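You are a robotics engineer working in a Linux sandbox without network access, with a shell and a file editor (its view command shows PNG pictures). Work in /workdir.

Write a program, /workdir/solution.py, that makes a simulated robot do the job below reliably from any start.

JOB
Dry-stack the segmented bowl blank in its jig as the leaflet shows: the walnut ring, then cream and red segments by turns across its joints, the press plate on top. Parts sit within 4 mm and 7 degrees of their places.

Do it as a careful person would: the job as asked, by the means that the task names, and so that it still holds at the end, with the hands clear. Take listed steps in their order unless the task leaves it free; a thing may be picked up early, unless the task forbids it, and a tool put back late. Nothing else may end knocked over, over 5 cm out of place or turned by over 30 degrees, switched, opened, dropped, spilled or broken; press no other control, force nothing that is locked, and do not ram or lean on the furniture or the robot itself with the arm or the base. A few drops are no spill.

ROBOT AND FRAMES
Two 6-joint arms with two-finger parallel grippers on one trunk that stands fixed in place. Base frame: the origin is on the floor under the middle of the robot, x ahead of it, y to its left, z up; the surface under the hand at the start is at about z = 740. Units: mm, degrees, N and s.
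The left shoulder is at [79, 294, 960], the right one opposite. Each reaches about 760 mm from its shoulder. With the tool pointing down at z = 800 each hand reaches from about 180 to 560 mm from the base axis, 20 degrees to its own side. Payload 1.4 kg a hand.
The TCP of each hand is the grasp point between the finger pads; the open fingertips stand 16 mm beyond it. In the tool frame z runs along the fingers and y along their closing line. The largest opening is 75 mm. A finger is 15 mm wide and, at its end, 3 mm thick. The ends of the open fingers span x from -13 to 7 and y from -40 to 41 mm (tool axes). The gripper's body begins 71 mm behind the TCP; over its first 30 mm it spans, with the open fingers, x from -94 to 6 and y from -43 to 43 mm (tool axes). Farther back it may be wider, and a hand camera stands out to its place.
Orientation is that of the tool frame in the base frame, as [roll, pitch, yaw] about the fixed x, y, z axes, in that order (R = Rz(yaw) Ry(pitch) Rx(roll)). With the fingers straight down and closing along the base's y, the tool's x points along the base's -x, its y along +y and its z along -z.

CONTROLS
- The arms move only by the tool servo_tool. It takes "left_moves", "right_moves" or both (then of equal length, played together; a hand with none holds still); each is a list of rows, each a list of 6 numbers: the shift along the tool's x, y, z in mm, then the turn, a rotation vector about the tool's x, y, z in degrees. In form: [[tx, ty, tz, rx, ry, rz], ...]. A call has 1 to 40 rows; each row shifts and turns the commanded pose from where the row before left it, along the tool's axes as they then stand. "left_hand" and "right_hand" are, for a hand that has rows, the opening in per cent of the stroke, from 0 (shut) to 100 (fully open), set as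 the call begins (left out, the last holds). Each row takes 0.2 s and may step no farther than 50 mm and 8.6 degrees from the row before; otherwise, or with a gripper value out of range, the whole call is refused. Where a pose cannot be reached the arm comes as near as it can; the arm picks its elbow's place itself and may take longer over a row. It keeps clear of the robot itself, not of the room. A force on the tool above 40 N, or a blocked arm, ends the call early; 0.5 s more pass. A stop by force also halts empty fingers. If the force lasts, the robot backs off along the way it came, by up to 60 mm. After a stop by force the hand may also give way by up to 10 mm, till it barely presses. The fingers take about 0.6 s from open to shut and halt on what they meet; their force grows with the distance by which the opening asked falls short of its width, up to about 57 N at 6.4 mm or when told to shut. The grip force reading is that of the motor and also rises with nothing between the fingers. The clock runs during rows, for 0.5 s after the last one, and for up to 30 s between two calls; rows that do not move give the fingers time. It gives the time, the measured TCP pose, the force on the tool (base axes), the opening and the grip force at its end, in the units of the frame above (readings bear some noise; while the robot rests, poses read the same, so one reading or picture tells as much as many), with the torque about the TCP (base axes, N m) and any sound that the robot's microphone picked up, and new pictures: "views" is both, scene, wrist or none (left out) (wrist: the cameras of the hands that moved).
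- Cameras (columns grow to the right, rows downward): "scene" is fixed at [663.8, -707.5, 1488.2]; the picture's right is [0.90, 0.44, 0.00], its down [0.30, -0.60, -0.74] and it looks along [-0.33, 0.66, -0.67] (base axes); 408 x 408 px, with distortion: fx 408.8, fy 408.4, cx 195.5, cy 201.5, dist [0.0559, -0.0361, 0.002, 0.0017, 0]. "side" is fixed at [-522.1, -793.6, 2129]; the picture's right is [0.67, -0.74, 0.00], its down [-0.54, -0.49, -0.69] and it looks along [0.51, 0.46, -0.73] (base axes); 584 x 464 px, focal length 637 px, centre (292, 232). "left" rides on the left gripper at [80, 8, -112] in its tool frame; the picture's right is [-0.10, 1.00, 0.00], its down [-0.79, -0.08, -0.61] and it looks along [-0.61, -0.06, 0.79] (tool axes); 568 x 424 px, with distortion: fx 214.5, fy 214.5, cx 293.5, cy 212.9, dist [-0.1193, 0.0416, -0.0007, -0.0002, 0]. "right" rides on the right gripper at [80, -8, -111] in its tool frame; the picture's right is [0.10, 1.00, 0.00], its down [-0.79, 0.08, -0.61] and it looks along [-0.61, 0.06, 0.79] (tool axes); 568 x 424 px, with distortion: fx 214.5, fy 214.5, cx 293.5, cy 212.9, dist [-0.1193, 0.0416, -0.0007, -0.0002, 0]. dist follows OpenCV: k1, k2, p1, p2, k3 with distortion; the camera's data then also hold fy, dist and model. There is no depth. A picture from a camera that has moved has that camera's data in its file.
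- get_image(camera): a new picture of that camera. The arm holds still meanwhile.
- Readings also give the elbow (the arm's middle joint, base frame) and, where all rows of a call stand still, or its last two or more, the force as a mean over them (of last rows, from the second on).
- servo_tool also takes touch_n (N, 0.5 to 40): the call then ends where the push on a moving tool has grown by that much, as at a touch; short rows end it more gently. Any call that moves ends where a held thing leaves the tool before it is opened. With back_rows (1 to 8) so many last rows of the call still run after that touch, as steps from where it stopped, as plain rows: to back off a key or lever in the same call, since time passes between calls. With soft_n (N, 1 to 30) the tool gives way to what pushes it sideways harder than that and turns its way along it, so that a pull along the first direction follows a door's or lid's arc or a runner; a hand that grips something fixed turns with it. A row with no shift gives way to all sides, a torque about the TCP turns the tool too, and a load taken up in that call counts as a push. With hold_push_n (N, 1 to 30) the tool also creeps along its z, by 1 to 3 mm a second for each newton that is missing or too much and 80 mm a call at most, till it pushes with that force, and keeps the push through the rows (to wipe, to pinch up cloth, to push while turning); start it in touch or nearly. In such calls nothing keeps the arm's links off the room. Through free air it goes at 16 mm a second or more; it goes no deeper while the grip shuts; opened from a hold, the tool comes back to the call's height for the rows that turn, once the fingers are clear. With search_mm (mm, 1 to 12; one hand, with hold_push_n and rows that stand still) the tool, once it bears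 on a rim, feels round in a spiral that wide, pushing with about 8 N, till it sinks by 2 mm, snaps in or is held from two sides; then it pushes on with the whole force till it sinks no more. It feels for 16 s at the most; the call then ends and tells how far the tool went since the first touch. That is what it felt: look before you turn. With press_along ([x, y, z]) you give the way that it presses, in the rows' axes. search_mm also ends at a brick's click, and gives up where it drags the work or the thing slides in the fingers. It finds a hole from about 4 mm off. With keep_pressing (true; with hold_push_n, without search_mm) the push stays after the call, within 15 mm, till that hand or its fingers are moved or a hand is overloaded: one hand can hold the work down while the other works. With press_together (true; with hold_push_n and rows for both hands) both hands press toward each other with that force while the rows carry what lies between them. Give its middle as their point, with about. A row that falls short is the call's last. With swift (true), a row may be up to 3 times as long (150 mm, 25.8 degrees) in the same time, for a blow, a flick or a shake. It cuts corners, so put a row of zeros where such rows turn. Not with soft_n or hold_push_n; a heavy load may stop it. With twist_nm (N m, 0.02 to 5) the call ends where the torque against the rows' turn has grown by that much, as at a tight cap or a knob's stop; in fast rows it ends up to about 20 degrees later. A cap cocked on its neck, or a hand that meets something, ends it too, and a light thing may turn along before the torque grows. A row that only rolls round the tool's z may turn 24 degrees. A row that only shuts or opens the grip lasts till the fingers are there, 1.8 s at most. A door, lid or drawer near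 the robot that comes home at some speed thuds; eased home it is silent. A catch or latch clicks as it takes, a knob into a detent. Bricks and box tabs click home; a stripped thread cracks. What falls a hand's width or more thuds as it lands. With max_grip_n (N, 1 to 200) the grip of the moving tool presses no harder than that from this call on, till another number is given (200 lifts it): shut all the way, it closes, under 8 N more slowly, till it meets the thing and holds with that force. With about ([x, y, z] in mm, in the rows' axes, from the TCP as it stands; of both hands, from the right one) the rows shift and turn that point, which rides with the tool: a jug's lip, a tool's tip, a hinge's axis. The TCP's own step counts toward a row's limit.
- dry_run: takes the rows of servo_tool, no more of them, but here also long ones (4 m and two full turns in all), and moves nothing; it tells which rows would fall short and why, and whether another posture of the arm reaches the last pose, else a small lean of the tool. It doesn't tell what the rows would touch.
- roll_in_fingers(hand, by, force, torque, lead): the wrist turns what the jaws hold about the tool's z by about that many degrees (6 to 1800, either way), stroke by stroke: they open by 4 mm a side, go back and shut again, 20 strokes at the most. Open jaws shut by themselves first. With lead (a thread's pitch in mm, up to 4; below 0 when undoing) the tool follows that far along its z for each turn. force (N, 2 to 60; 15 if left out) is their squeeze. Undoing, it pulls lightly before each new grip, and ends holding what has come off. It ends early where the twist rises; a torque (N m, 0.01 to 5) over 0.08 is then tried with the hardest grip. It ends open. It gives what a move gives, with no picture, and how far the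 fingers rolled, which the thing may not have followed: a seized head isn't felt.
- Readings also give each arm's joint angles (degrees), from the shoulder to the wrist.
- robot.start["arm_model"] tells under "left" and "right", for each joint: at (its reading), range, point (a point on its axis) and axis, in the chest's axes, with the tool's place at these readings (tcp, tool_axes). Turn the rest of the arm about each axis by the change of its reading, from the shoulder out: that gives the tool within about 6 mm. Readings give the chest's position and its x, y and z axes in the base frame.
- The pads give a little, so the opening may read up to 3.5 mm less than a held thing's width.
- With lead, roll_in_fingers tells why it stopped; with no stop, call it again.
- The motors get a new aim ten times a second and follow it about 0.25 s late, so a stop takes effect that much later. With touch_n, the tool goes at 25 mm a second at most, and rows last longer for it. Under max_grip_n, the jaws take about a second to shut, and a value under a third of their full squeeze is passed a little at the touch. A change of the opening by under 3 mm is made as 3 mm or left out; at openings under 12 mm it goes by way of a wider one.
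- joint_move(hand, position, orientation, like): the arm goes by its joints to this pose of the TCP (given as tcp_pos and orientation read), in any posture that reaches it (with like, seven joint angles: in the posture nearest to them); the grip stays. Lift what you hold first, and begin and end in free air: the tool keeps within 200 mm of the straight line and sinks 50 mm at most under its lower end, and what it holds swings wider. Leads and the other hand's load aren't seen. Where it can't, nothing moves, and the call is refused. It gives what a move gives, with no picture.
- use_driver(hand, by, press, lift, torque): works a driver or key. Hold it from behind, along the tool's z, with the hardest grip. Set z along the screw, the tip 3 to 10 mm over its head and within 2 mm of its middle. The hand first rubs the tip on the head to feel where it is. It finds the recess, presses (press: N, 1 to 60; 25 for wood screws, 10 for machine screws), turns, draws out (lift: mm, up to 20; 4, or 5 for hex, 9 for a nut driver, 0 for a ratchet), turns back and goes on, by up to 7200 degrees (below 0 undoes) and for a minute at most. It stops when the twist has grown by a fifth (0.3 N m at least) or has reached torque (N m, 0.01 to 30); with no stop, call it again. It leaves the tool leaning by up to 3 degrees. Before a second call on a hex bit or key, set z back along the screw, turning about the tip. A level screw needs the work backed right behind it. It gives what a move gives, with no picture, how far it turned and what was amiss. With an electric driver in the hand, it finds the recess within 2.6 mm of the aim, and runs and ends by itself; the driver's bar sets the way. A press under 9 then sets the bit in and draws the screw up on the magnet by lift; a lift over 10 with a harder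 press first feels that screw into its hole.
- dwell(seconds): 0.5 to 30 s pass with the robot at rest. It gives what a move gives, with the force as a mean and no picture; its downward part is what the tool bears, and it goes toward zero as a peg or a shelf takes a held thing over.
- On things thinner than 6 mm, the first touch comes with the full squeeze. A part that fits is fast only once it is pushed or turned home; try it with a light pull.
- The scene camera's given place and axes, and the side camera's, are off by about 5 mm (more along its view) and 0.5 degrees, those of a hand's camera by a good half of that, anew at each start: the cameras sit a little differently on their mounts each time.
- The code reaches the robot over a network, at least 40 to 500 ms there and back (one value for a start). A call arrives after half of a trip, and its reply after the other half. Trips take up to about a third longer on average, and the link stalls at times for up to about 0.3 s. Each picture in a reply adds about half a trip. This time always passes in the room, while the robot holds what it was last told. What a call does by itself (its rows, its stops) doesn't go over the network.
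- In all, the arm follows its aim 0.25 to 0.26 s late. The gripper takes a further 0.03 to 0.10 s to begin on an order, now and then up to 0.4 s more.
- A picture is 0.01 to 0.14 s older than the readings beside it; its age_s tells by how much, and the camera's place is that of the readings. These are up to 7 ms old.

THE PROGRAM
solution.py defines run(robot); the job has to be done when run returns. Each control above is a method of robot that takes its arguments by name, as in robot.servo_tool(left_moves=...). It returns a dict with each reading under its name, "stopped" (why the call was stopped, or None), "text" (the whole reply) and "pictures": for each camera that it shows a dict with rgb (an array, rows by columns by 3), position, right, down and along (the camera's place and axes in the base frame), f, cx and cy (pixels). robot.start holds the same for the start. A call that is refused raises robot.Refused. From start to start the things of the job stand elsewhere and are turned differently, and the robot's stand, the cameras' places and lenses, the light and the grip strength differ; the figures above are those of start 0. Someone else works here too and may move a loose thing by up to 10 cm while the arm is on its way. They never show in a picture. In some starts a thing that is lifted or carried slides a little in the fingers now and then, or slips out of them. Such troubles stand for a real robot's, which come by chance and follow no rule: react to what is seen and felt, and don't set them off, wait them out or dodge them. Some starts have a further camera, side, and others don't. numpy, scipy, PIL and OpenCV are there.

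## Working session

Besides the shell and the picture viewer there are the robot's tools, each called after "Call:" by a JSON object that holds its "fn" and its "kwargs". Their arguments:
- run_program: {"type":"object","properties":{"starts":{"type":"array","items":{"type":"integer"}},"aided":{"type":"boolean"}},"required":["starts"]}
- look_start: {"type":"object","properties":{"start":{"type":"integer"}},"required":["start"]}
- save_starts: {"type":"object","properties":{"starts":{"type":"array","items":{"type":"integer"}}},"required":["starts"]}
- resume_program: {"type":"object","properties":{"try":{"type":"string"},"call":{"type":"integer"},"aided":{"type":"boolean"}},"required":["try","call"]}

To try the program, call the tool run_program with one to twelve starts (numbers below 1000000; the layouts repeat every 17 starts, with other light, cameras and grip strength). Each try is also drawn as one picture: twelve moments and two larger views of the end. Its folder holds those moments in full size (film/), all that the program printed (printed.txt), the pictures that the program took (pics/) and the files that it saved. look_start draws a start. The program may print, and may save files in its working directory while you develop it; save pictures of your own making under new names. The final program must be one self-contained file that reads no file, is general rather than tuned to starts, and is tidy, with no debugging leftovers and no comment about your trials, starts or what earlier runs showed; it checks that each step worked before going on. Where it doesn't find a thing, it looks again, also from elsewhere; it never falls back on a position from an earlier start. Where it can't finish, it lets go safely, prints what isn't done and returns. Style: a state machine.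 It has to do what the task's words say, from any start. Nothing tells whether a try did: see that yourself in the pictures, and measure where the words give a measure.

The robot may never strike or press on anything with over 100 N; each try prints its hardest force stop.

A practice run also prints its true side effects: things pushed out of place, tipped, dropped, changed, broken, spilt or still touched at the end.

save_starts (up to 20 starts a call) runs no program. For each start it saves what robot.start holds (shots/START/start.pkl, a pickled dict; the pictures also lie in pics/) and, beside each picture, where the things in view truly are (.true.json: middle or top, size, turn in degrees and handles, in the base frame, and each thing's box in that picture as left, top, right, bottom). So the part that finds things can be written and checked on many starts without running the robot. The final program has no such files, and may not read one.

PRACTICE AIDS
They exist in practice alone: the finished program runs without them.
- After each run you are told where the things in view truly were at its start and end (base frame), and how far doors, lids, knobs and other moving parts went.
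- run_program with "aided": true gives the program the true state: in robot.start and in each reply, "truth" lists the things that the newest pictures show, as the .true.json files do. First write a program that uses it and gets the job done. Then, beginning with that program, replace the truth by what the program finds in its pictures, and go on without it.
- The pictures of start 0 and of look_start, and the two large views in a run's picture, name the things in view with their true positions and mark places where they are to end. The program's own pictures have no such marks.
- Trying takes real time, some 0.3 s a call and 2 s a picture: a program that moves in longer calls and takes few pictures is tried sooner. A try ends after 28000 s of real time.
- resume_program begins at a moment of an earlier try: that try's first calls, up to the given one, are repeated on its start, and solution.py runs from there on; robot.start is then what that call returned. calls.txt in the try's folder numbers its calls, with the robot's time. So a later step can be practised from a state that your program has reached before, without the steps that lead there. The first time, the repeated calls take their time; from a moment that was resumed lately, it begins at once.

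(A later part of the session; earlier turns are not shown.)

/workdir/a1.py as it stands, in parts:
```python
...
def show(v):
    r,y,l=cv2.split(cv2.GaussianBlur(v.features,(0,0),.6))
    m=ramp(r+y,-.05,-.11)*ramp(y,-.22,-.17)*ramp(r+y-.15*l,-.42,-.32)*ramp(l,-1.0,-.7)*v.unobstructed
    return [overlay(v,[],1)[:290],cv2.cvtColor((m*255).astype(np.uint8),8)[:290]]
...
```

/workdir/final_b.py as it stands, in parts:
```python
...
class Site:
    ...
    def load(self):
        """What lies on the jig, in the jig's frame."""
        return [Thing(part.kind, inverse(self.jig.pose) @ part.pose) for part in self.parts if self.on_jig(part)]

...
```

```bash
cd /workdir && head -5 runs/030_start204/calls.txt | cut -c1-250; grep -n -i "stop\|left the" runs/030_start204/calls.txt | cut -c1-300 | head; ls runs/030_start204/pics | wc -l; ls runs/030_start204/pics | head -8
```

```text
1 5.4 s servo_tool
2 6.5 s servo_tool
3 9.3 s servo_tool
4 9.4 s get_image
5 14.0 s servo_tool
354
000_left.json
000_left.png
000_right.json
000_right.png
000_scene.json
000_scene.png
000_side.json
000_side.png
```

Call:
{"fn": "run_program", "kwargs": {"starts": [212,213,214,215,216,217,218,219,220]}}

```text
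start 212: the program ran to its end; ended at 1439 s after 749 calls; force stops 0; side effects: none; picture: runs/031_start212/film.png
truly, at the start (base frame, mm): ring jig middle [430.0, 122.0, 779.0], turned -90.0 degrees; walnut segment middle [311.0, 292.0, 758.0], turned 25.0 degrees; walnut segment middle [326.0, 406.0, 758.0], turned -97.0 degrees; walnut segment middle [314.0, 481.0, 758.0], turned 131.0 degrees; walnut segment middle [381.0, 302.0, 758.0], turned 16.0 degrees; walnut segment middle [400.0, 391.0, 758.0], turned -7.0 degrees; walnut segment middle [392.0, 542.0, 758.0], turned -19.0 degrees; walnut segment middle [460.0, 305.0, 758.0], turned 22.0 degrees; walnut segment middle [513.0, 310.0, 758.0], turned -94.0 degrees; maple segment middle [302.0, -91.0, 758.0], turned -150.0 degrees; padauk segment middle [342.0, -252.0, 758.0], turned -114.0 degrees; maple segment middle [368.0, -69.0, 758.0], turned 95.0 degrees; padauk segment middle [372.0, -179.0, 758.0], turned -9.0 degrees; maple segment middle [468.0, -102.0, 758.0], turned -95.0 degrees; padauk segment middle [470.0, -206.0, 758.0], turned -88.0 degrees; maple segment middle [531.0, -69.0, 758.0], turned 134.0 degrees
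truly, at the end (base frame, mm): ring jig middle [430.0, 122.0, 779.0], turned -90.0 degrees; walnut segment middle [477.0, 121.0, 775.0], turned 90.0 degrees; walnut segment middle [429.0, 169.0, 775.0], turned -180.0 degrees; walnut segment middle [397.0, 155.0, 775.0], turned -135.0 degrees; walnut segment middle [429.0, 76.0, 775.0], turned 0.0 degrees; walnut segment middle [384.0, 123.0, 775.0], turned -90.0 degrees; walnut segment middle [463.0, 89.0, 775.0], turned 44.0 degrees; maple segment middle [451.0, 73.0, 793.0], turned 23.0 degrees; padauk segment middle [410.0, 73.0, 793.0], turned -23.0 degrees; maple segment middle [478.0, 142.0, 793.0], turned 114.0 degrees; padauk segment middle [449.0, 171.0, 793.0], turned 159.0 degrees; maple segment middle [409.0, 170.0, 793.0], turned -156.0 degrees; padauk segment middle [379.0, 141.0, 793.0], turned -111.0 degrees; maple segment middle [381.0, 101.0, 793.0], turned -67.0 degrees; padauk segment middle [479.0, 102.0, 793.0], turned 68.0 degrees; press plate middle [430.0, 122.0, 822.0], turned 69.0 degrees
The blank is stacked and the press plate is on.

start 213: the program ran to its end; ended at 1446 s after 762 calls; force stops 0; side effects: none; picture: runs/031_start213/film.png
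truly, at the start (base frame, mm): ring jig middle [316.0, 142.0, 779.0], turned 67.0 degrees; walnut segment middle [193.0, 368.0, 758.0], turned -151.0 degrees; walnut segment middle [230.0, 448.0, 758.0], turned -95.0 degrees; walnut segment middle [214.0, 509.0, 758.0], turned -171.0 degrees; walnut segment middle [290.0, 358.0, 758.0], turned -94.0 degrees; walnut segment middle [290.0, 448.0, 758.0], turned -87.0 degrees; walnut segment middle [294.0, 559.0, 758.0], turned 79.0 degrees; walnut segment middle [335.0, 399.0, 758.0], turned 108.0 degrees; walnut segment middle [396.0, 401.0, 758.0], turned -33.0 degrees; maple segment middle [198.0, -111.0, 758.0], turned -99.0 degrees; padauk segment middle [184.0, -198.0, 756.0], turned 34.0 degrees; maple segment middle [301.0, -53.0, 758.0], turned -82.0 degrees; padauk segment middle [318.0, -194.0, 758.0], turned -97.0 degrees; maple segment middle [365.0, -51.0, 758.0], turned -94.0 degrees; padauk segment middle [369.0, -155.0, 758.0], turned -87.0 degrees; maple segment middle [431.0, -31.0, 758.0], turned -127.0 degrees
truly, at the end (base frame, mm): ring jig middle [316.0, 142.0, 779.0], turned 67.0 degrees; walnut segment middle [334.0, 99.0, 775.0], turned 22.0 degrees; walnut segment middle [274.0, 160.0, 775.0], turned -112.0 degrees; walnut segment middle [357.0, 160.0, 775.0], turned 112.0 degrees; walnut segment middle [297.0, 100.0, 775.0], turned -23.0 degrees; walnut segment middle [299.0, 185.0, 775.0], turned -157.0 degrees; walnut segment middle [333.0, 185.0, 775.0], turned 158.0 degrees; walnut segment middle [359.0, 124.0, 775.0], turned 67.0 degrees; maple segment middle [317.0, 196.0, 793.0], turned 180.0 degrees; padauk segment middle [279.0, 180.0, 793.0], turned -135.0 degrees;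 maple segment middle [316.0, 90.0, 793.0], turned -1.0 degrees; padauk segment middle [278.0, 104.0, 793.0], turned -45.0 degrees; maple segment middle [263.0, 143.0, 793.0], turned -90.0 degrees; padauk segment middle [354.0, 180.0, 793.0], turned 135.0 degrees; maple segment middle [370.0, 142.0, 793.0], turned 90.0 degrees; padauk segment middle [354.0, 105.0, 793.0], turned 45.0 degrees
The blank is stacked and the press plate is on.

start 214: the program ran to its end; ended at 1650 s after 886 calls; force stops 0; side effects: none; picture: runs/031_start214/film.png
truly, at the start (base frame, mm): ring jig middle [452.0, 3.0, 779.0], turned 104.0 degrees; walnut segment middle [299.0, 167.0, 754.0], turned -162.0 degrees; walnut segment middle [352.0, 300.0, 758.0], turned 55.0 degrees; walnut segment middle [312.0, 404.0, 758.0], turned -83.0 degrees; walnut segment middle [388.0, 230.0, 758.0], turned -89.0 degrees; walnut segment middle [402.0, 334.0, 758.0], turned -78.0 degrees; walnut segment middle [375.0, 461.0, 758.0], turned 157.0 degrees; walnut segment middle [452.0, 236.0, 758.0], turned -81.0 degrees; walnut segment middle [557.0, 215.0, 758.0], turned -105.0 degrees; maple segment middle [325.0, -221.0, 758.0], turned -156.0 degrees; padauk segment middle [317.0, -384.0, 753.0], turned 171.0 degrees; maple segment middle [409.0, -206.0, 758.0], turned -84.0 degrees; padauk segment middle [409.0, -310.0, 758.0], turned -90.0 degrees; maple segment middle [473.0, -206.0, 758.0], turned -96.0 degrees; padauk segment middle [441.0, -412.0, 749.0], turned 74.0 degrees; maple segment middle [554.0, -246.0, 758.0], turned -69.0 degrees
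truly, at the end (base frame, mm): ring jig middle [418.0, 30.0, 779.0], turned 111.0 degrees; walnut segment middle [461.0, 11.0, 775.0], turned 66.0 degrees; walnut segment middle [374.0, 13.0, 775.0], turned -69.0 degrees; walnut segment middle [398.0, -12.0, 775.0], turned -25.0 degrees; walnut segment middle [401.0, 73.0, 775.0], turned -159.0 degrees; walnut segment middle [436.0, 73.0, 775.0], turned 156.0 degrees; walnut segment middle [461.0, 47.0, 775.0], turned 112.0 degrees; walnut segment middle [376.0, 49.0, 775.0], turned -114.0 degrees; walnut segment middle [435.0, -13.0, 775.0], turned 22.0 degrees; maple segment middle [381.0, 68.0, 793.0], turned -136.0 degrees; padauk segment middle [365.0, 31.0, 793.0], turned -92.0 degrees; maple segment middle [453.0, -11.0, 793.0], turned 43.0 degrees; padauk segment middle [472.0, 30.0, 793.0], turned 89.0 degrees; maple segment middle [457.0, 67.0, 793.0], turned 134.0 degrees; padauk segment middle [416.0, -25.0, 793.0], turned -2.0 degrees; maple segment middle [380.0, -7.0, 793.0], turned -47.0 degrees
grip: the fingers do not hold the cream part
The blank is stacked and the press plate is on.

start 215: the program ran to its end; ended at 1708 s after 754 calls; force stops 0; side effects: none; picture: runs/031_start215/film.png
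truly, at the start (base frame, mm): ring jig middle [408.0, 129.0, 779.0], turned 95.0 degrees; walnut segment middle [308.0, 330.0, 758.0], turned 85.0 degrees; walnut segment middle [331.0, 442.0, 758.0], turned -97.0 degrees; walnut segment middle [332.0, 593.0, 756.0], turned -49.0 degrees; walnut segment middle [387.0, 350.0, 758.0], turned -96.0 degrees; walnut segment middle [391.0, 440.0, 758.0], turned -89.0 degrees; walnut segment middle [394.0, 530.0, 758.0], turned -95.0 degrees; walnut segment middle [443.0, 358.0, 758.0], turned 39.0 degrees; walnut segment middle [517.0, 345.0, 758.0], turned -94.0 degrees; maple segment middle [330.0, -48.0, 758.0], turned -84.0 degrees; padauk segment middle [262.0, -105.0, 753.0], turned -78.0 degrees; maple segment middle [394.0, -47.0, 758.0], turned -83.0 degrees; padauk segment middle [394.0, -134.0, 758.0], turned -27.0 degrees; maple segment middle [458.0, -45.0, 758.0], turned -95.0 degrees; padauk segment middle [463.0, -198.0, 758.0], turned 165.0 degrees; maple segment middle [527.0, -69.0, 758.0], turned 152.0 degrees
truly, at the end (base frame, mm): ring jig middle [340.0, 131.0, 779.0], turned 96.0 degrees; walnut segment middle [386.0, 135.0, 775.0], turned 96.0 degrees; walnut segment middle [369.0, 167.0, 775.0], turned 141.0 degrees; walnut segment middle [345.0, 85.0, 775.0], turned 7.0 degrees; walnut segment middle [305.0, 160.0, 775.0], turned -129.0 degrees; walnut segment middle [294.0, 126.0, 775.0], turned -83.0 degrees; walnut segment middle [376.0, 101.0, 775.0], turned 51.0 degrees; maple segment middle [314.0, 177.0, 793.0], turned -151.0 degrees; padauk segment middle [355.0, 183.0, 793.0], turned 165.0 degrees; maple segment middle [366.0, 84.0, 793.0], turned 29.0 degrees; padauk segment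 middle [324.0, 79.0, 793.0], turned -16.0 degrees; maple segment middle [293.0, 104.0, 793.0], turned -61.0 degrees; padauk segment middle [391.0, 116.0, 793.0], turned 75.0 degrees; maple segment middle [386.0, 156.0, 793.0], turned 120.0 degrees; padauk segment middle [289.0, 146.0, 793.0], turned -106.0 degrees; press plate middle [339.0, 131.0, 822.0], turned -4.0 degrees
carry: the part cannot be put in its place as it is held
The blank is stacked and the press plate is on.

start 216: the program ran to its end; ended at 1451 s after 745 calls; force stops 0; side effects: none; picture: runs/031_start216/film.png
truly, at the start (base frame, mm): ring jig middle [315.0, 97.0, 779.0], turned 41.0 degrees; walnut segment middle [220.0, 329.0, 758.0], turned -95.0 degrees; walnut segment middle [234.0, 397.0, 758.0], turned -153.0 degrees; walnut segment middle [223.0, 478.0, 758.0], turned 40.0 degrees; walnut segment middle [280.0, 323.0, 758.0], turned -100.0 degrees; walnut segment middle [289.0, 413.0, 758.0], turned -93.0 degrees; walnut segment middle [298.0, 502.0, 758.0], turned -99.0 degrees; walnut segment middle [344.0, 316.0, 758.0], turned -92.0 degrees; walnut segment middle [414.0, 347.0, 758.0], turned -87.0 degrees; maple segment middle [232.0, -193.0, 758.0], turned 3.0 degrees; padauk segment middle [236.0, -273.0, 758.0], turned 163.0 degrees; maple segment middle [307.0, -110.0, 758.0], turned -82.0 degrees; padauk segment middle [311.0, -214.0, 758.0], turned -88.0 degrees; maple segment middle [371.0, -107.0, 758.0], turned -94.0 degrees; padauk segment middle [375.0, -211.0, 758.0], turned -87.0 degrees; maple segment middle [456.0, -91.0, 758.0], turned -114.0 degrees
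truly, at the end (base frame, mm): ring jig middle [315.0, 97.0, 779.0], turned 41.0 degrees; walnut segment middle [361.0, 94.0, 775.0], turned 87.0 degrees; walnut segment middle [349.0, 128.0, 775.0], turned 132.0 degrees; walnut segment middle [269.0, 100.0, 775.0], turned -95.0 degrees; walnut segment middle [311.0, 51.0, 775.0], turned -4.0 degrees; walnut segment middle [318.0, 144.0, 775.0], turned 176.0 degrees; walnut segment middle [286.0, 130.0, 775.0], turned -139.0 degrees; walnut segment middle [280.0, 67.0, 775.0], turned -50.0 degrees; maple segment middle [367.0, 114.0, 793.0], turned 109.0 degrees; padauk segment middle [339.0, 145.0, 793.0], turned 154.0 degrees; maple segment middle [333.0, 46.0, 793.0], turned 18.0 degrees; padauk segment middle [363.0, 74.0, 793.0], turned 64.0 degrees; maple segment middle [264.0, 80.0, 793.0], turned -71.0 degrees; padauk segment middle [267.0, 121.0, 793.0], turned -116.0 degrees; maple segment middle [297.0, 148.0, 793.0], turned -162.0 degrees; padauk segment middle [291.0, 49.0, 793.0], turned -26.0 degrees
approach: the plate part is not where it was
The blank is stacked and the press plate is on.

start 217: the program ran to its end; ended at 1910 s after 880 calls; force stops 0; side effects: none; picture: runs/031_start217/film.png
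truly, at the start (base frame, mm): ring jig middle [504.0, 32.0, 779.0], turned -78.0 degrees; walnut segment middle [347.0, 233.0, 758.0], turned -48.0 degrees; walnut segment middle [377.0, 375.0, 758.0], turned -96.0 degrees; walnut segment middle [374.0, 440.0, 758.0], turned -95.0 degrees; walnut segment middle [415.0, 229.0, 758.0], turned 36.0 degrees; walnut segment middle [422.0, 343.0, 758.0], turned -94.0 degrees; walnut segment middle [435.0, 423.0, 758.0], turned 83.0 degrees; walnut segment middle [475.0, 245.0, 758.0], turned -93.0 degrees; walnut segment middle [547.0, 212.0, 758.0], turned -69.0 degrees; maple segment middle [369.0, -232.0, 758.0], turned -63.0 degrees; padauk segment middle [354.0, -309.0, 758.0], turned 158.0 degrees; maple segment middle [459.0, -206.0, 758.0], turned -84.0 degrees; padauk segment middle [469.0, -279.0, 758.0], turned -131.0 degrees; maple segment middle [523.0, -206.0, 758.0], turned -96.0 degrees; padauk segment middle [465.0, -413.0, 749.0], turned -68.0 degrees; maple segment middle [587.0, -206.0, 758.0], turned -95.0 degrees
truly, at the end (base frame, mm): ring jig middle [465.0, 53.0, 779.0], turned -77.0 degrees; walnut segment middle [504.0, 28.0, 775.0], turned 58.0 degrees; walnut segment middle [426.0, 78.0, 775.0], turned -122.0 degrees; walnut segment middle [510.0, 64.0, 775.0], turned 103.0 degrees; walnut segment middle [439.0, 15.0, 775.0], turned -33.0 degrees; walnut segment middle [420.0, 43.0, 775.0], turned -78.0 degrees; walnut segment middle [454.0, 98.0, 775.0], turned -167.0 degrees; walnut segment middle [488.0, 92.0, 775.0], turned 148.0 degrees; walnut segment middle [475.0, 7.0, 775.0], turned 13.0 degrees; maple segment middle [497.0, 8.0, 793.0], turned 35.0 degrees; padauk segment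 middle [474.0, 106.0, 793.0], turned 171.0 degrees; maple segment middle [508.0, 85.0, 793.0], turned 126.0 degrees; padauk segment middle [412.0, 61.0, 793.0], turned -100.0 degrees; maple segment middle [435.0, 95.0, 793.0], turned -143.0 degrees; padauk segment middle [457.0, -2.0, 793.0], turned -9.0 degrees; maple segment middle [421.0, 22.0, 793.0], turned -55.0 degrees
The blank is stacked and the press plate is on.

start 218: the program ran to its end; ended at 1574 s after 808 calls; force stops 0; side effects: none; picture: runs/031_start218/film.png
truly, at the start (base frame, mm): ring jig middle [450.0, 73.0, 779.0], turned -74.0 degrees; walnut segment middle [312.0, 297.0, 758.0], turned -180.0 degrees; walnut segment middle [330.0, 344.0, 758.0], turned 176.0 degrees; walnut segment middle [329.0, 419.0, 758.0], turned -112.0 degrees; walnut segment middle [364.0, 226.0, 758.0], turned 173.0 degrees; walnut segment middle [398.0, 354.0, 758.0], turned -85.0 degrees; walnut segment middle [395.0, 444.0, 758.0], turned -91.0 degrees; walnut segment middle [467.0, 267.0, 758.0], turned -84.0 degrees; walnut segment middle [531.0, 269.0, 758.0], turned -90.0 degrees; maple segment middle [280.0, -188.0, 758.0], turned 95.0 degrees; padauk segment middle [289.0, -351.0, 755.0], turned -152.0 degrees; maple segment middle [397.0, -149.0, 758.0], turned -94.0 degrees; padauk segment middle [403.0, -333.0, 758.0], turned 166.0 degrees; maple segment middle [456.0, -170.0, 758.0], turned -93.0 degrees; padauk segment middle [461.0, -274.0, 758.0], turned -86.0 degrees; maple segment middle [520.0, -167.0, 758.0], turned -92.0 degrees
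truly, at the end (base frame, mm): ring jig middle [441.0, 75.0, 779.0], turned -75.0 degrees; walnut segment middle [482.0, 53.0, 775.0], turned 61.0 degrees; walnut segment middle [463.0, 116.0, 775.0], turned 151.0 degrees; walnut segment middle [429.0, 119.0, 775.0], turned -165.0 degrees; walnut segment middle [401.0, 99.0, 775.0], turned -120.0 degrees; walnut segment middle [396.0, 64.0, 775.0], turned -75.0 degrees; walnut segment middle [455.0, 31.0, 775.0], turned 16.0 degrees; maple segment middle [484.0, 109.0, 793.0], turned 128.0 degrees; padauk segment middle [448.0, 129.0, 793.0], turned 173.0 degrees; maple segment middle [474.0, 32.0, 793.0], turned 38.0 degrees; padauk segment middle [494.0, 68.0, 793.0], turned 83.0 degrees; maple segment middle [399.0, 42.0, 793.0], turned -53.0 degrees; padauk segment middle [434.0, 22.0, 793.0], turned -7.0 degrees; maple segment middle [409.0, 118.0, 793.0], turned -142.0 degrees; padauk segment middle [388.0, 82.0, 793.0], turned -97.0 degrees; press plate middle [441.0, 75.0, 822.0], turned 24.0 degrees
The blank is stacked and the press plate is on.

start 219: the program ran to its end; ended at 1646 s after 850 calls; force stops 0; side effects: none; picture: runs/031_start219/film.png
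truly, at the start (base frame, mm): ring jig middle [332.0, 98.0, 779.0], turned 81.0 degrees; walnut segment middle [189.0, 325.0, 758.0], turned 29.0 degrees; walnut segment middle [224.0, 436.0, 758.0], turned -99.0 degrees; walnut segment middle [230.0, 526.0, 758.0], turned -92.0 degrees; walnut segment middle [291.0, 376.0, 758.0], turned 111.0 degrees; walnut segment middle [305.0, 445.0, 758.0], turned 77.0 degrees; walnut segment middle [285.0, 549.0, 758.0], turned -135.0 degrees; walnut segment middle [349.0, 373.0, 758.0], turned -95.0 degrees; walnut segment middle [405.0, 375.0, 758.0], turned -30.0 degrees; maple segment middle [198.0, -107.0, 758.0], turned 125.0 degrees; padauk segment middle [183.0, -205.0, 758.0], turned 52.0 degrees; maple segment middle [277.0, -87.0, 758.0], turned -84.0 degrees; padauk segment middle [277.0, -169.0, 758.0], turned 120.0 degrees; maple segment middle [341.0, -88.0, 758.0], turned -96.0 degrees; padauk segment middle [338.0, -224.0, 758.0], turned -115.0 degrees; maple segment middle [429.0, -134.0, 758.0], turned -137.0 degrees
truly, at the end (base frame, mm): ring jig middle [332.0, 98.0, 779.0], turned 81.0 degrees; walnut segment middle [378.0, 90.0, 775.0], turned 82.0 degrees; walnut segment middle [360.0, 60.0, 775.0], turned 36.0 degrees; walnut segment middle [369.0, 125.0, 775.0], turned 127.0 degrees; walnut segment middle [304.0, 134.0, 775.0], turned -144.0 degrees; walnut segment middle [286.0, 105.0, 775.0], turned -99.0 degrees; walnut segment middle [338.0, 144.0, 775.0], turned 171.0 degrees; walnut segment middle [294.0, 71.0, 775.0], turned -54.0 degrees; walnut segment middle [324.0, 52.0, 775.0], turned -9.0 degrees; maple segment middle [383.0, 110.0, 793.0], turned 104.0 degrees; padauk segment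 middle [360.0, 144.0, 793.0], turned 149.0 degrees; maple segment middle [345.0, 46.0, 793.0], turned 13.0 degrees; padauk segment middle [305.0, 51.0, 793.0], turned -32.0 degrees; maple segment middle [319.0, 149.0, 793.0], turned -166.0 degrees; padauk segment middle [287.0, 125.0, 793.0], turned -121.0 degrees; maple segment middle [281.0, 84.0, 793.0], turned -76.0 degrees
The blank is stacked and the press plate is on.

start 220: the program ran to its end; ended at 1528 s after 811 calls; force stops 0; side effects: none; picture: runs/031_start220/film.png
truly, at the start (base frame, mm): ring jig middle [480.0, 22.0, 779.0], turned -90.0 degrees; walnut segment middle [369.0, 217.0, 758.0], turned -90.0 degrees; walnut segment middle [371.0, 307.0, 758.0], turned -96.0 degrees; walnut segment middle [361.0, 430.0, 758.0], turned 149.0 degrees; walnut segment middle [437.0, 195.0, 758.0], turned 66.0 degrees; walnut segment middle [431.0, 306.0, 758.0], turned -88.0 degrees; walnut segment middle [432.0, 396.0, 758.0], turned -94.0 degrees; walnut segment middle [494.0, 215.0, 758.0], turned -87.0 degrees; walnut segment middle [589.0, 184.0, 758.0], turned 13.0 degrees; maple segment middle [398.0, -217.0, 758.0], turned 22.0 degrees; padauk segment middle [395.0, -318.0, 758.0], turned 110.0 degrees; maple segment middle [456.0, -188.0, 758.0], turned -80.0 degrees; padauk segment middle [479.0, -306.0, 758.0], turned -81.0 degrees; maple segment middle [520.0, -183.0, 758.0], turned -92.0 degrees; padauk segment middle [580.0, -355.0, 753.0], turned -172.0 degrees; maple segment middle [589.0, -152.0, 758.0], turned 91.0 degrees
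truly, at the end (base frame, mm): ring jig middle [444.0, 45.0, 779.0], turned -83.0 degrees; walnut segment middle [438.0, 91.0, 775.0], turned -172.0 degrees; walnut segment middle [398.0, 40.0, 775.0], turned -83.0 degrees; walnut segment middle [481.0, 17.0, 775.0], turned 52.0 degrees; walnut segment middle [407.0, 73.0, 775.0], turned -128.0 degrees; walnut segment middle [415.0, 9.0, 775.0], turned -38.0 degrees; walnut segment middle [490.0, 51.0, 775.0], turned 97.0 degrees; walnut segment middle [472.0, 82.0, 775.0], turned 142.0 degrees; walnut segment middle [449.0, 0.0, 775.0], turned 9.0 degrees; maple segment middle [472.0, -2.0, 793.0], turned 29.0 degrees; padauk segment middle [429.0, -6.0, 793.0], turned -16.0 degrees; maple segment middle [490.0, 72.0, 793.0], turned 119.0 degrees; padauk segment middle [392.0, 60.0, 793.0], turned -105.0 degrees; maple segment middle [397.0, 18.0, 793.0], turned -60.0 degrees; padauk segment middle [496.0, 30.0, 793.0], turned 74.0 degrees; maple segment middle [417.0, 92.0, 793.0], turned -151.0 degrees
The blank is stacked and the press plate is on.
```

```bash
cd /workdir; find runs/031_start215 -type f | grep -v "pics/" ; ls runs/031_start215/pics | grep -i true | head -3; cat runs/031_start215/printed.txt; sort -k2 -n mem.log | head -1
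```

```text
runs/031_start215/film/07_878s.png
runs/031_start215/film/05_405s.png
runs/031_start215/film/08_1026s.png
runs/031_start215/film/11_1708s.png
runs/031_start215/film/02_107s.png
runs/031_start215/film/01_41s.png
runs/031_start215/film/06_560s.png
runs/031_start215/film/10_1487s.png
runs/031_start215/film/04_257s.png
runs/031_start215/film/00_0s.png
runs/031_start215/film/03_183s.png
runs/031_start215/film/09_1201s.png
runs/031_start215/calls.txt
runs/031_start215/solution.py
runs/031_start215/printed.txt
runs/031_start215/film.png
carry: the part cannot be put in its place as it is held
The blank is stacked and the press plate is on.
14:04:04 1729 [287, 283, 283, 280, 277, 276, 265]
```

```bash
cd /workdir && cat > ends.py <<'EOF'
import numpy as np
# true end states as listed in the replies: jig (x y yaw) | walnut | cream | red
E = {
204: "439 72 -27|395 59 -72,481 52 63,459 114 153,417 32 -28,398 94 -117,453 29 17,425 116 -162,483 86 108|476 30 40,480 108 130,405 114 -139,398 38 -50|385 78 -95,492 68 85,435 19 -6",
205: "401 99 15|413 55 14,360 122 -119,445 111 105,388 144 -164,377 59 -31,441 76 60,422 139 151,356 87 -75|443 133 128,435 58 38,367 140 -142,359 65 -52|454 93 83,346 106 -97,395 46 -7",
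206: "387 141 6|351 171 -129,423 112 51,392 95 6,433 147 96,415 177 141|361 188 -151,341 116 -62,412 94 28,433 166 119|336 157 -106,439 126 73,372 90 -17,402 192 164",
207: "342 136 27|364 95 27,327 94 -18,298 151 -108,321 177 -152,383 158 118,300 116 -63,355 181 163,387 122 72|337 189 -175,395 139 96,288 130 -85,346 82 5|376 177 140,383 99 48,300 169 -130",
208: "398 107 135|430 140 135,398 154 179,444 107 90,365 75 -46,366 140 -136,397 61 -1,352 108 -91|447 128 112,419 57 22,377 157 -157,348 86 -67|348 128 -112,419 156 158,377 58 -23,447 87 67",
209: "430 122 -90|429 168 -180,397 155 -135,383 123 -90,462 155 135,477 123 90,429 76 0,462 90 45|450 73 22,381 102 -68,411 171 -158,479 141 112|451 171 158,380 143 -113,409 73 -22,479 101 67",
210: "347 110 -156|330 67 -21,366 67 24,305 91 -66,362 154 160,389 128 115,327 151 -156,390 93 70|349 56 2,401 113 92,293 108 -87,345 162 -177|383 149 138,310 71 -43,385 74 47,307 146 -133",
211: "456 138 -45|424 171 -135,456 185 180,488 171 135,410 140 -90,501 138 89,489 105 45,422 106 -46,457 91 -1|407 118 -68,475 89 22,505 157 112,436 187 -158|434 89 -23,406 158 -113,478 187 157",
212: "430 122 -90|477 121 90,429 169 -180,397 155 -135,429 76 0,384 123 -90,463 89 44|451 73 23,478 142 114,409 170 -156,381 101 -67|410 73 -23,449 171 159,379 141 -111,479 102 68",
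213: "316 142 67|334 99 22,274 160 -112,357 160 112,297 100 -23,299 185 -157,333 185 158,359 124 67|317 196 180,316 90 -1,263 143 -90,370 142 90|279 180 -135,278 104 -45,354 180 135,354 105 45",
214: "418 30 111|461 11 66,374 13 -69,398 -12 -25,401 73 -159,436 73 156,461 47 112,376 49 -114,435 -13 22|381 68 -136,453 -11 43,457 67 134,380 -7 -47|365 31 -92,472 30 89,416 -25 -2",
215: "340 131 96|386 135 96,369 167 141,345 85 7,305 160 -129,294 126 -83,376 101 51|314 177 -151,366 84 29,293 104 -61,386 156 120|355 183 165,324 79 -16,391 116 75,289 146 -106",
216: "315 97 41|361 94 87,349 128 132,269 100 -95,311 51 -4,318 144 176,286 130 -139,280 67 -50|367 114 109,333 46 18,264 80 -71,297 148 -162|339 145 154,363 74 64,267 121 -116,291 49 -26",
217: "465 53 -77|504 28 58,426 78 -122,510 64 103,439 15 -33,420 43 -78,454 98 -167,488 92 148,475 7 13|497 8 35,508 85 126,435 95 -143,421 22 -55|474 106 171,412 61 -100,457 -2 -9",
218: "441 75 -75|482 53 61,463 116 151,429 119 -165,401 99 -120,396 64 -75,455 31 16|484 109 128,474 32 38,399 42 -53,409 118 -142|448 129 173,494 68 83,434 22 -7,388 82 -97",
219: "332 98 81|378 90 82,360 60 36,369 125 127,304 134 -144,286 105 -99,338 144 171,294 71 -54,324 52 -9|383 110 104,345 46 13,319 149 -166,281 84 -76|360 144 149,305 51 -32,287 125 -121",
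220: "444 45 -83|438 91 -172,398 40 -83,481 17 52,407 73 -128,415 9 -38,490 51 97,472 82 142,449 0 9|472 -2 29,490 72 119,397 18 -60,417 92 -151|429 -6 -16,392 60 -105,496 30 74",
}
def check(E):
    for s, t in E.items():
        j, *rings = t.split('|'); jx, jy, ja = map(float, j.split()); worst = [0, 0]; slots = []
        for ring, R, off in zip(rings, (45.9, 53.5, 53.5), (0, 22.5, 22.5)):
            ks = []
            for p in ring.split(','):
                x, y, a = map(float, p.split()); ang = np.degrees(np.arctan2(y - jy, x - jx))
                k = round((ang - ja - off) / 45); n = ja + off + 45 * k; ks.append(k % 8)
                worst = np.maximum(worst, [np.hypot(x - jx - R * np.cos(np.radians(n)), y - jy - R * np.sin(np.radians(n))), abs((a - n - 90 + 180) % 360 - 180)])
            slots.append(sorted(ks))
        print(s, 'worst %.1f mm %.1f deg' % tuple(worst), slots)
if __name__ == '__main__': check(E)
EOF
python ends.py; python - <<'EOF'
import cv2,glob,numpy as np
ims=[]
for d in sorted(glob.glob('/workdir/runs/03[01]_*')):
    f=sorted(glob.glob(d+'/pics/*_left.png')+glob.glob(d+'/pics/*_right.png'),key=lambda f:int(f.split('/')[-1].split('_')[0]))[-2]
    im=cv2.imread(f)[40:340,110:470].copy(); im=cv2.resize(im,(300,250)); cv2.putText(im,d[-3:],(4,18),0,.6,(0,255,255),2); ims.append(im)
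ims+= [np.zeros_like(ims[0])]*(20-len(ims))
cv2.imwrite('/workdir/v/show.png',np.vstack([np.hstack(ims[k:k+5]) for k in range(0,20,5)]))
EOF
```

```text
204 worst 2.6 mm 1.5 deg [[0, 1, 2, 3, 4, 5, 6, 7], [1, 3, 5, 7], [0, 4, 6]]
205 worst 2.0 mm 1.0 deg [[0, 1, 2, 3, 4, 5, 6, 7], [0, 2, 4, 6], [3, 5, 7]]
206 worst 1.3 mm 0.5 deg [[0, 1, 3, 6, 7], [0, 2, 4, 6], [1, 3, 5, 7]]
207 worst 2.3 mm 1.5 deg [[0, 1, 2, 3, 4, 5, 6, 7], [1, 3, 5, 7], [0, 2, 6]]
208 worst 1.1 mm 1.0 deg [[0, 1, 2, 3, 5, 6, 7], [1, 3, 5, 7], [0, 2, 4, 6]]
209 worst 1.5 mm 0.5 deg [[0, 1, 2, 3, 4, 5, 6], [0, 2, 4, 6], [1, 3, 5, 7]]
210 worst 1.8 mm 1.5 deg [[0, 1, 2, 3, 4, 5, 6], [1, 3, 5, 7], [0, 2, 4, 6]]
211 worst 2.0 mm 1.0 deg [[0, 1, 2, 3, 4, 5, 6, 7], [1, 3, 5, 7], [2, 4, 6]]
212 worst 2.2 mm 1.5 deg [[0, 1, 2, 4, 5, 6], [0, 2, 4, 6], [1, 3, 5, 7]]
213 worst 1.8 mm 1.0 deg [[0, 1, 2, 4, 5, 6, 7], [0, 2, 4, 6], [1, 3, 5, 7]]
214 worst 2.9 mm 1.0 deg [[0, 1, 2, 3, 4, 5, 6, 7], [0, 2, 4, 6], [1, 3, 5]]
215 worst 1.5 mm 1.5 deg [[1, 2, 4, 5, 6, 7], [0, 2, 4, 6], [1, 3, 5, 7]]
216 worst 2.0 mm 1.0 deg [[0, 1, 2, 3, 4, 5, 7], [1, 3, 5, 7], [0, 2, 4, 6]]
217 worst 2.4 mm 1.5 deg [[0, 1, 2, 3, 4, 5, 6, 7], [0, 2, 4, 6], [3, 5, 7]]
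218 worst 2.1 mm 1.0 deg [[0, 1, 3, 4, 5, 6], [0, 2, 4, 6], [1, 3, 5, 7]]
219 worst 1.8 mm 1.0 deg [[0, 1, 2, 3, 4, 5, 6, 7], [0, 2, 4, 6], [1, 3, 7]]
220 worst 1.7 mm 2.0 deg [[0, 1, 2, 3, 4, 5, 6, 7], [0, 2, 4, 6], [1, 5, 7]]
```

View /workdir/v/show.png

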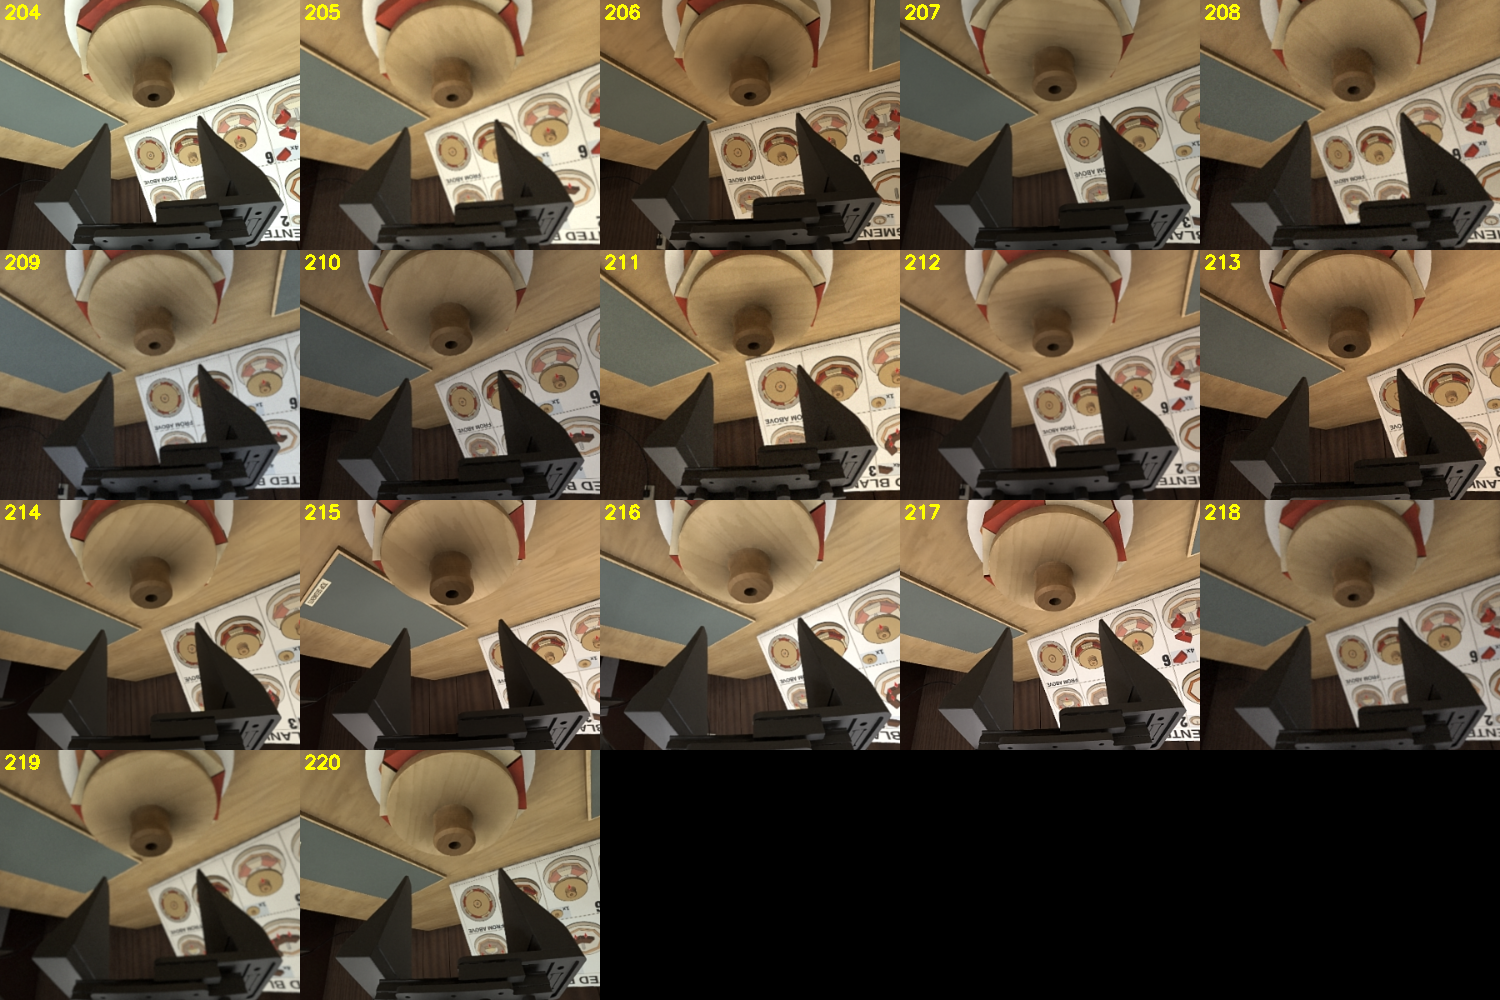

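```bash
cd /workdir && python - <<'EOF'
import cv2,glob,numpy as np
d='/workdir/runs/031_start217'
fs=sorted(glob.glob(d+'/pics/*_left.png')+glob.glob(d+'/pics/*_right.png'),key=lambda f:int(f.split('/')[-1].split('_')[0]))
print(len(fs),[f.split('/')[-1] for f in fs[:26]])
ims=[cv2.imread(fs[k]) for k in (3,4,6,10)]
ims[1]=cv2.rotate(ims[1],cv2.ROTATE_180)
cv2.imwrite('v/show.png',cv2.resize(np.vstack([np.hstack(ims[:2]),np.hstack(ims[2:])]),None,fx=1.5,fy=1.5,interpolation=cv2.INTER_CUBIC))
EOF
```

```text
169 ['000_left.png', '000_right.png', '005_left.png', '008_left.png', '012_left.png', '015_left.png', '018_left.png', '020_left.png', '026_right.png', '028_right.png', '032_right.png', '034_right.png', '038_right.png', '040_right.png', '045_right.png', '049_right.png', '051_right.png', '054_right.png', '056_right.png', '062_left.png', '066_left.png', '068_left.png', '071_left.png', '073_left.png', '079_left.png', '096_left.png']
```

View /workdir/v/show.png

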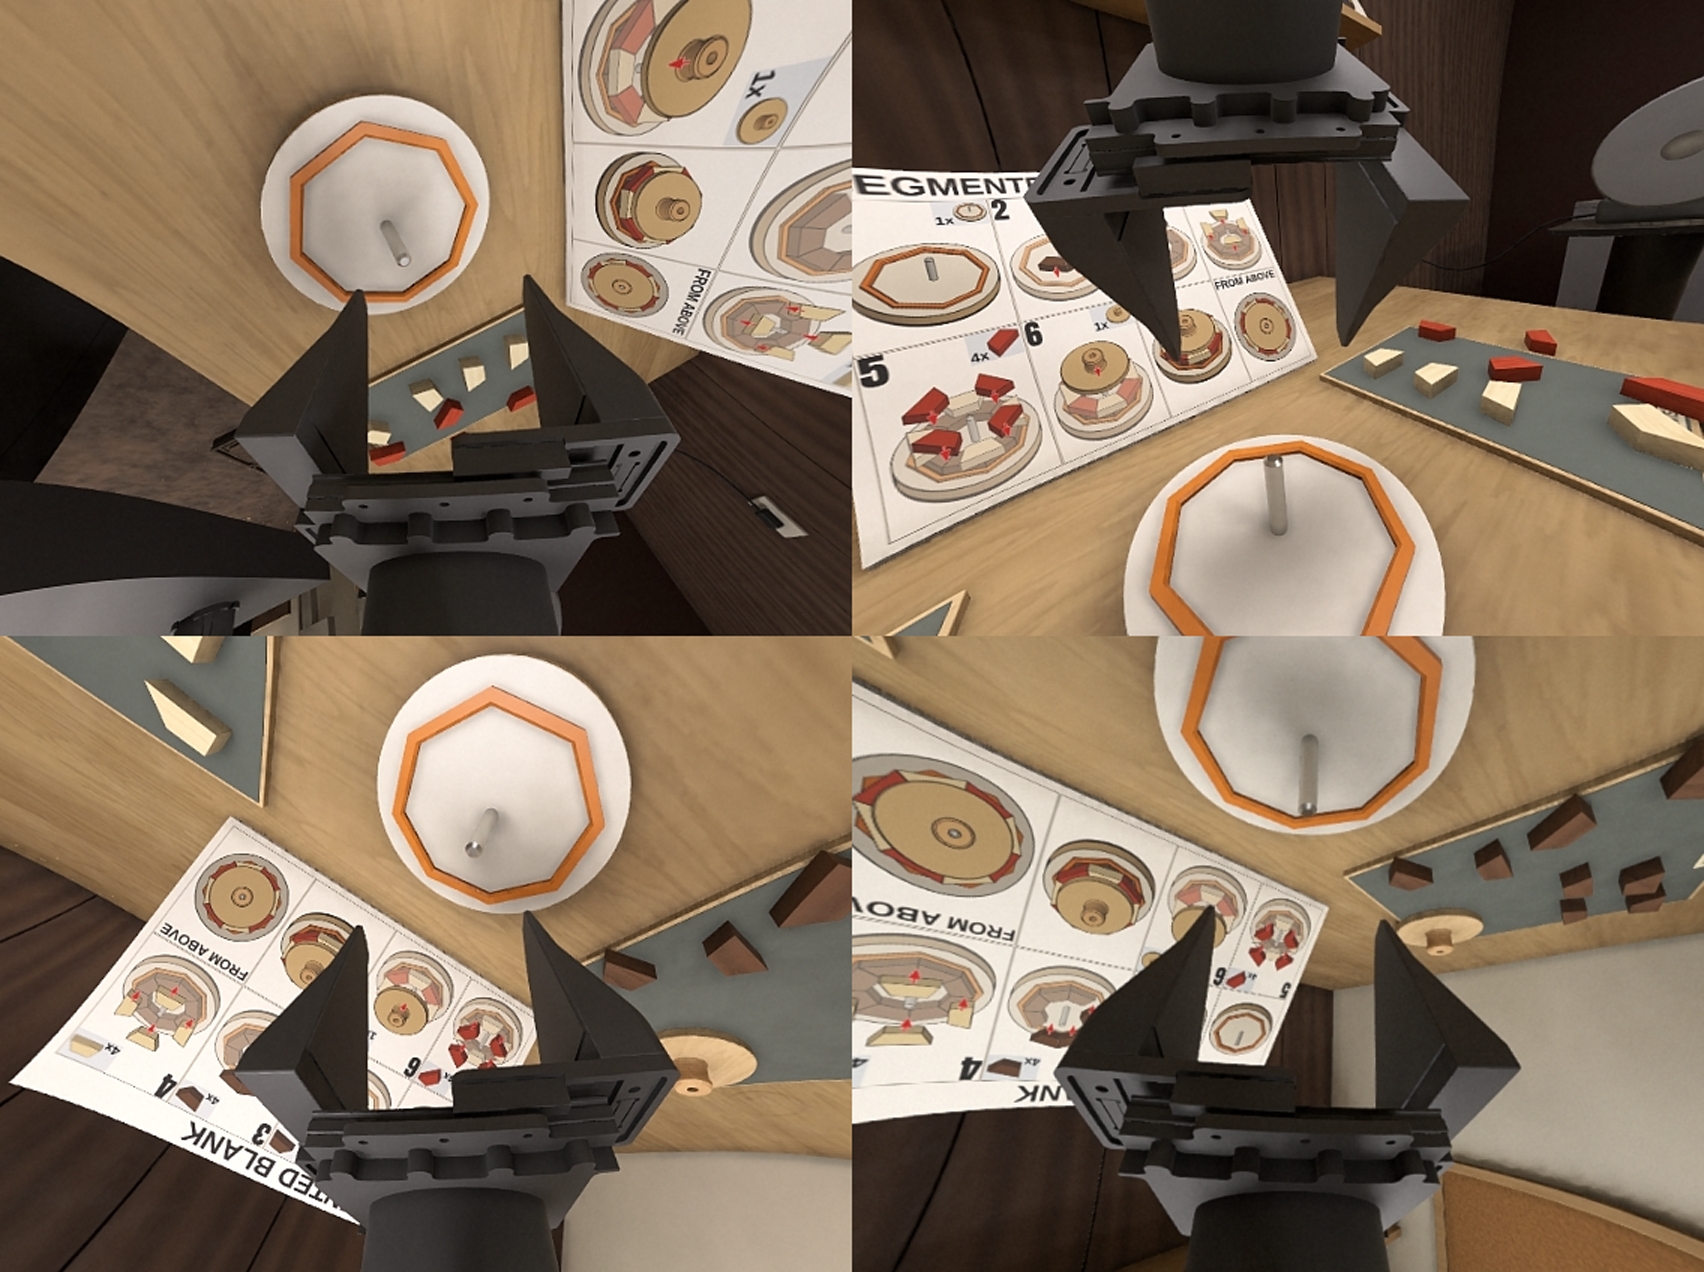

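```bash
cd /workdir && cat > surv0.py <<'EOF'
import glob,json,sys,numpy as np
for d in sorted(glob.glob('runs/03[01]_*')):
    fs=sorted(glob.glob(d+'/pics/*_left.json')+glob.glob(d+'/pics/*_right.json'),key=lambda f:int(f.split('/')[-1].split('_')[0]))
    z=[json.load(open(f))['position'][2] for f in fs]
    hi=[k for k in range(25,len(fs)) if z[k]>1035 and z[k-1]<=1035 and all(v<=1035 for v in z[max(k-3,0):k])]
    print(d[-3:],[[f.split('/')[-1][:-5] for f in fs[k-7:k+1]] for k in hi])
EOF
python surv0.py
```

```text
204 [['821_left', '823_left', '827_left', '837_left', '839_left', '841_left', '845_left', '848_left']]
205 []
206 []
207 [['308_left', '310_left', '315_left', '322_left', '325_left', '327_left', '330_left', '333_left']]
208 [['631_right', '639_right', '643_right', '651_right', '653_right', '655_right', '658_right', '661_right']]
209 []
210 [['463_right', '465_right', '469_right', '476_right', '479_right', '481_right', '484_right', '487_right']]
211 [['099_left', '112_left', '116_left', '125_left', '127_left', '129_left', '133_left', '136_left']]
212 []
213 []
214 [['462_right', '468_right', '472_right', '480_right', '482_right', '484_right', '487_right', '490_right']]
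215 [['305_left', '309_left', '319_left', '323_left', '334_left', '343_left', '346_left', '349_left']]
216 [['729_left', '731_left', '734_left', '738_left', '740_left', '742_left', '746_left', '749_left']]
217 []
218 []
219 []
220 []
```

```bash
cd /workdir && python - <<'EOF'
import cv2,glob,numpy as np
rows=[]
for s,ns in [('030_start204',['827_left','837_left','848_left']),('031_start215',['309_left','319_left','323_left']),('031_start216',['729_left','731_left','749_left'])]:
    fs=sorted(glob.glob(f'runs/{s}/pics/*_left.png'),key=lambda f:int(f.split('/')[-1].split('_')[0]))
    if s.endswith('204'): ns=['827_left','837_left']+[f.split('/')[-1][:-4] for f in fs if int(f.split('/')[-1].split('_')[0])>848][:40][-5:-4]
    r=[]
    for n in ns:
        im=cv2.imread(f'runs/{s}/pics/{n}.png'); im=cv2.resize(im,(454,339)); cv2.putText(im,s[-3:]+' '+n,(4,18),0,.6,(0,255,255),2); r.append(im)
    rows.append(np.hstack(r))
cv2.imwrite('v/show.png',np.vstack(rows))
EOF
```

```text
(no output)
```

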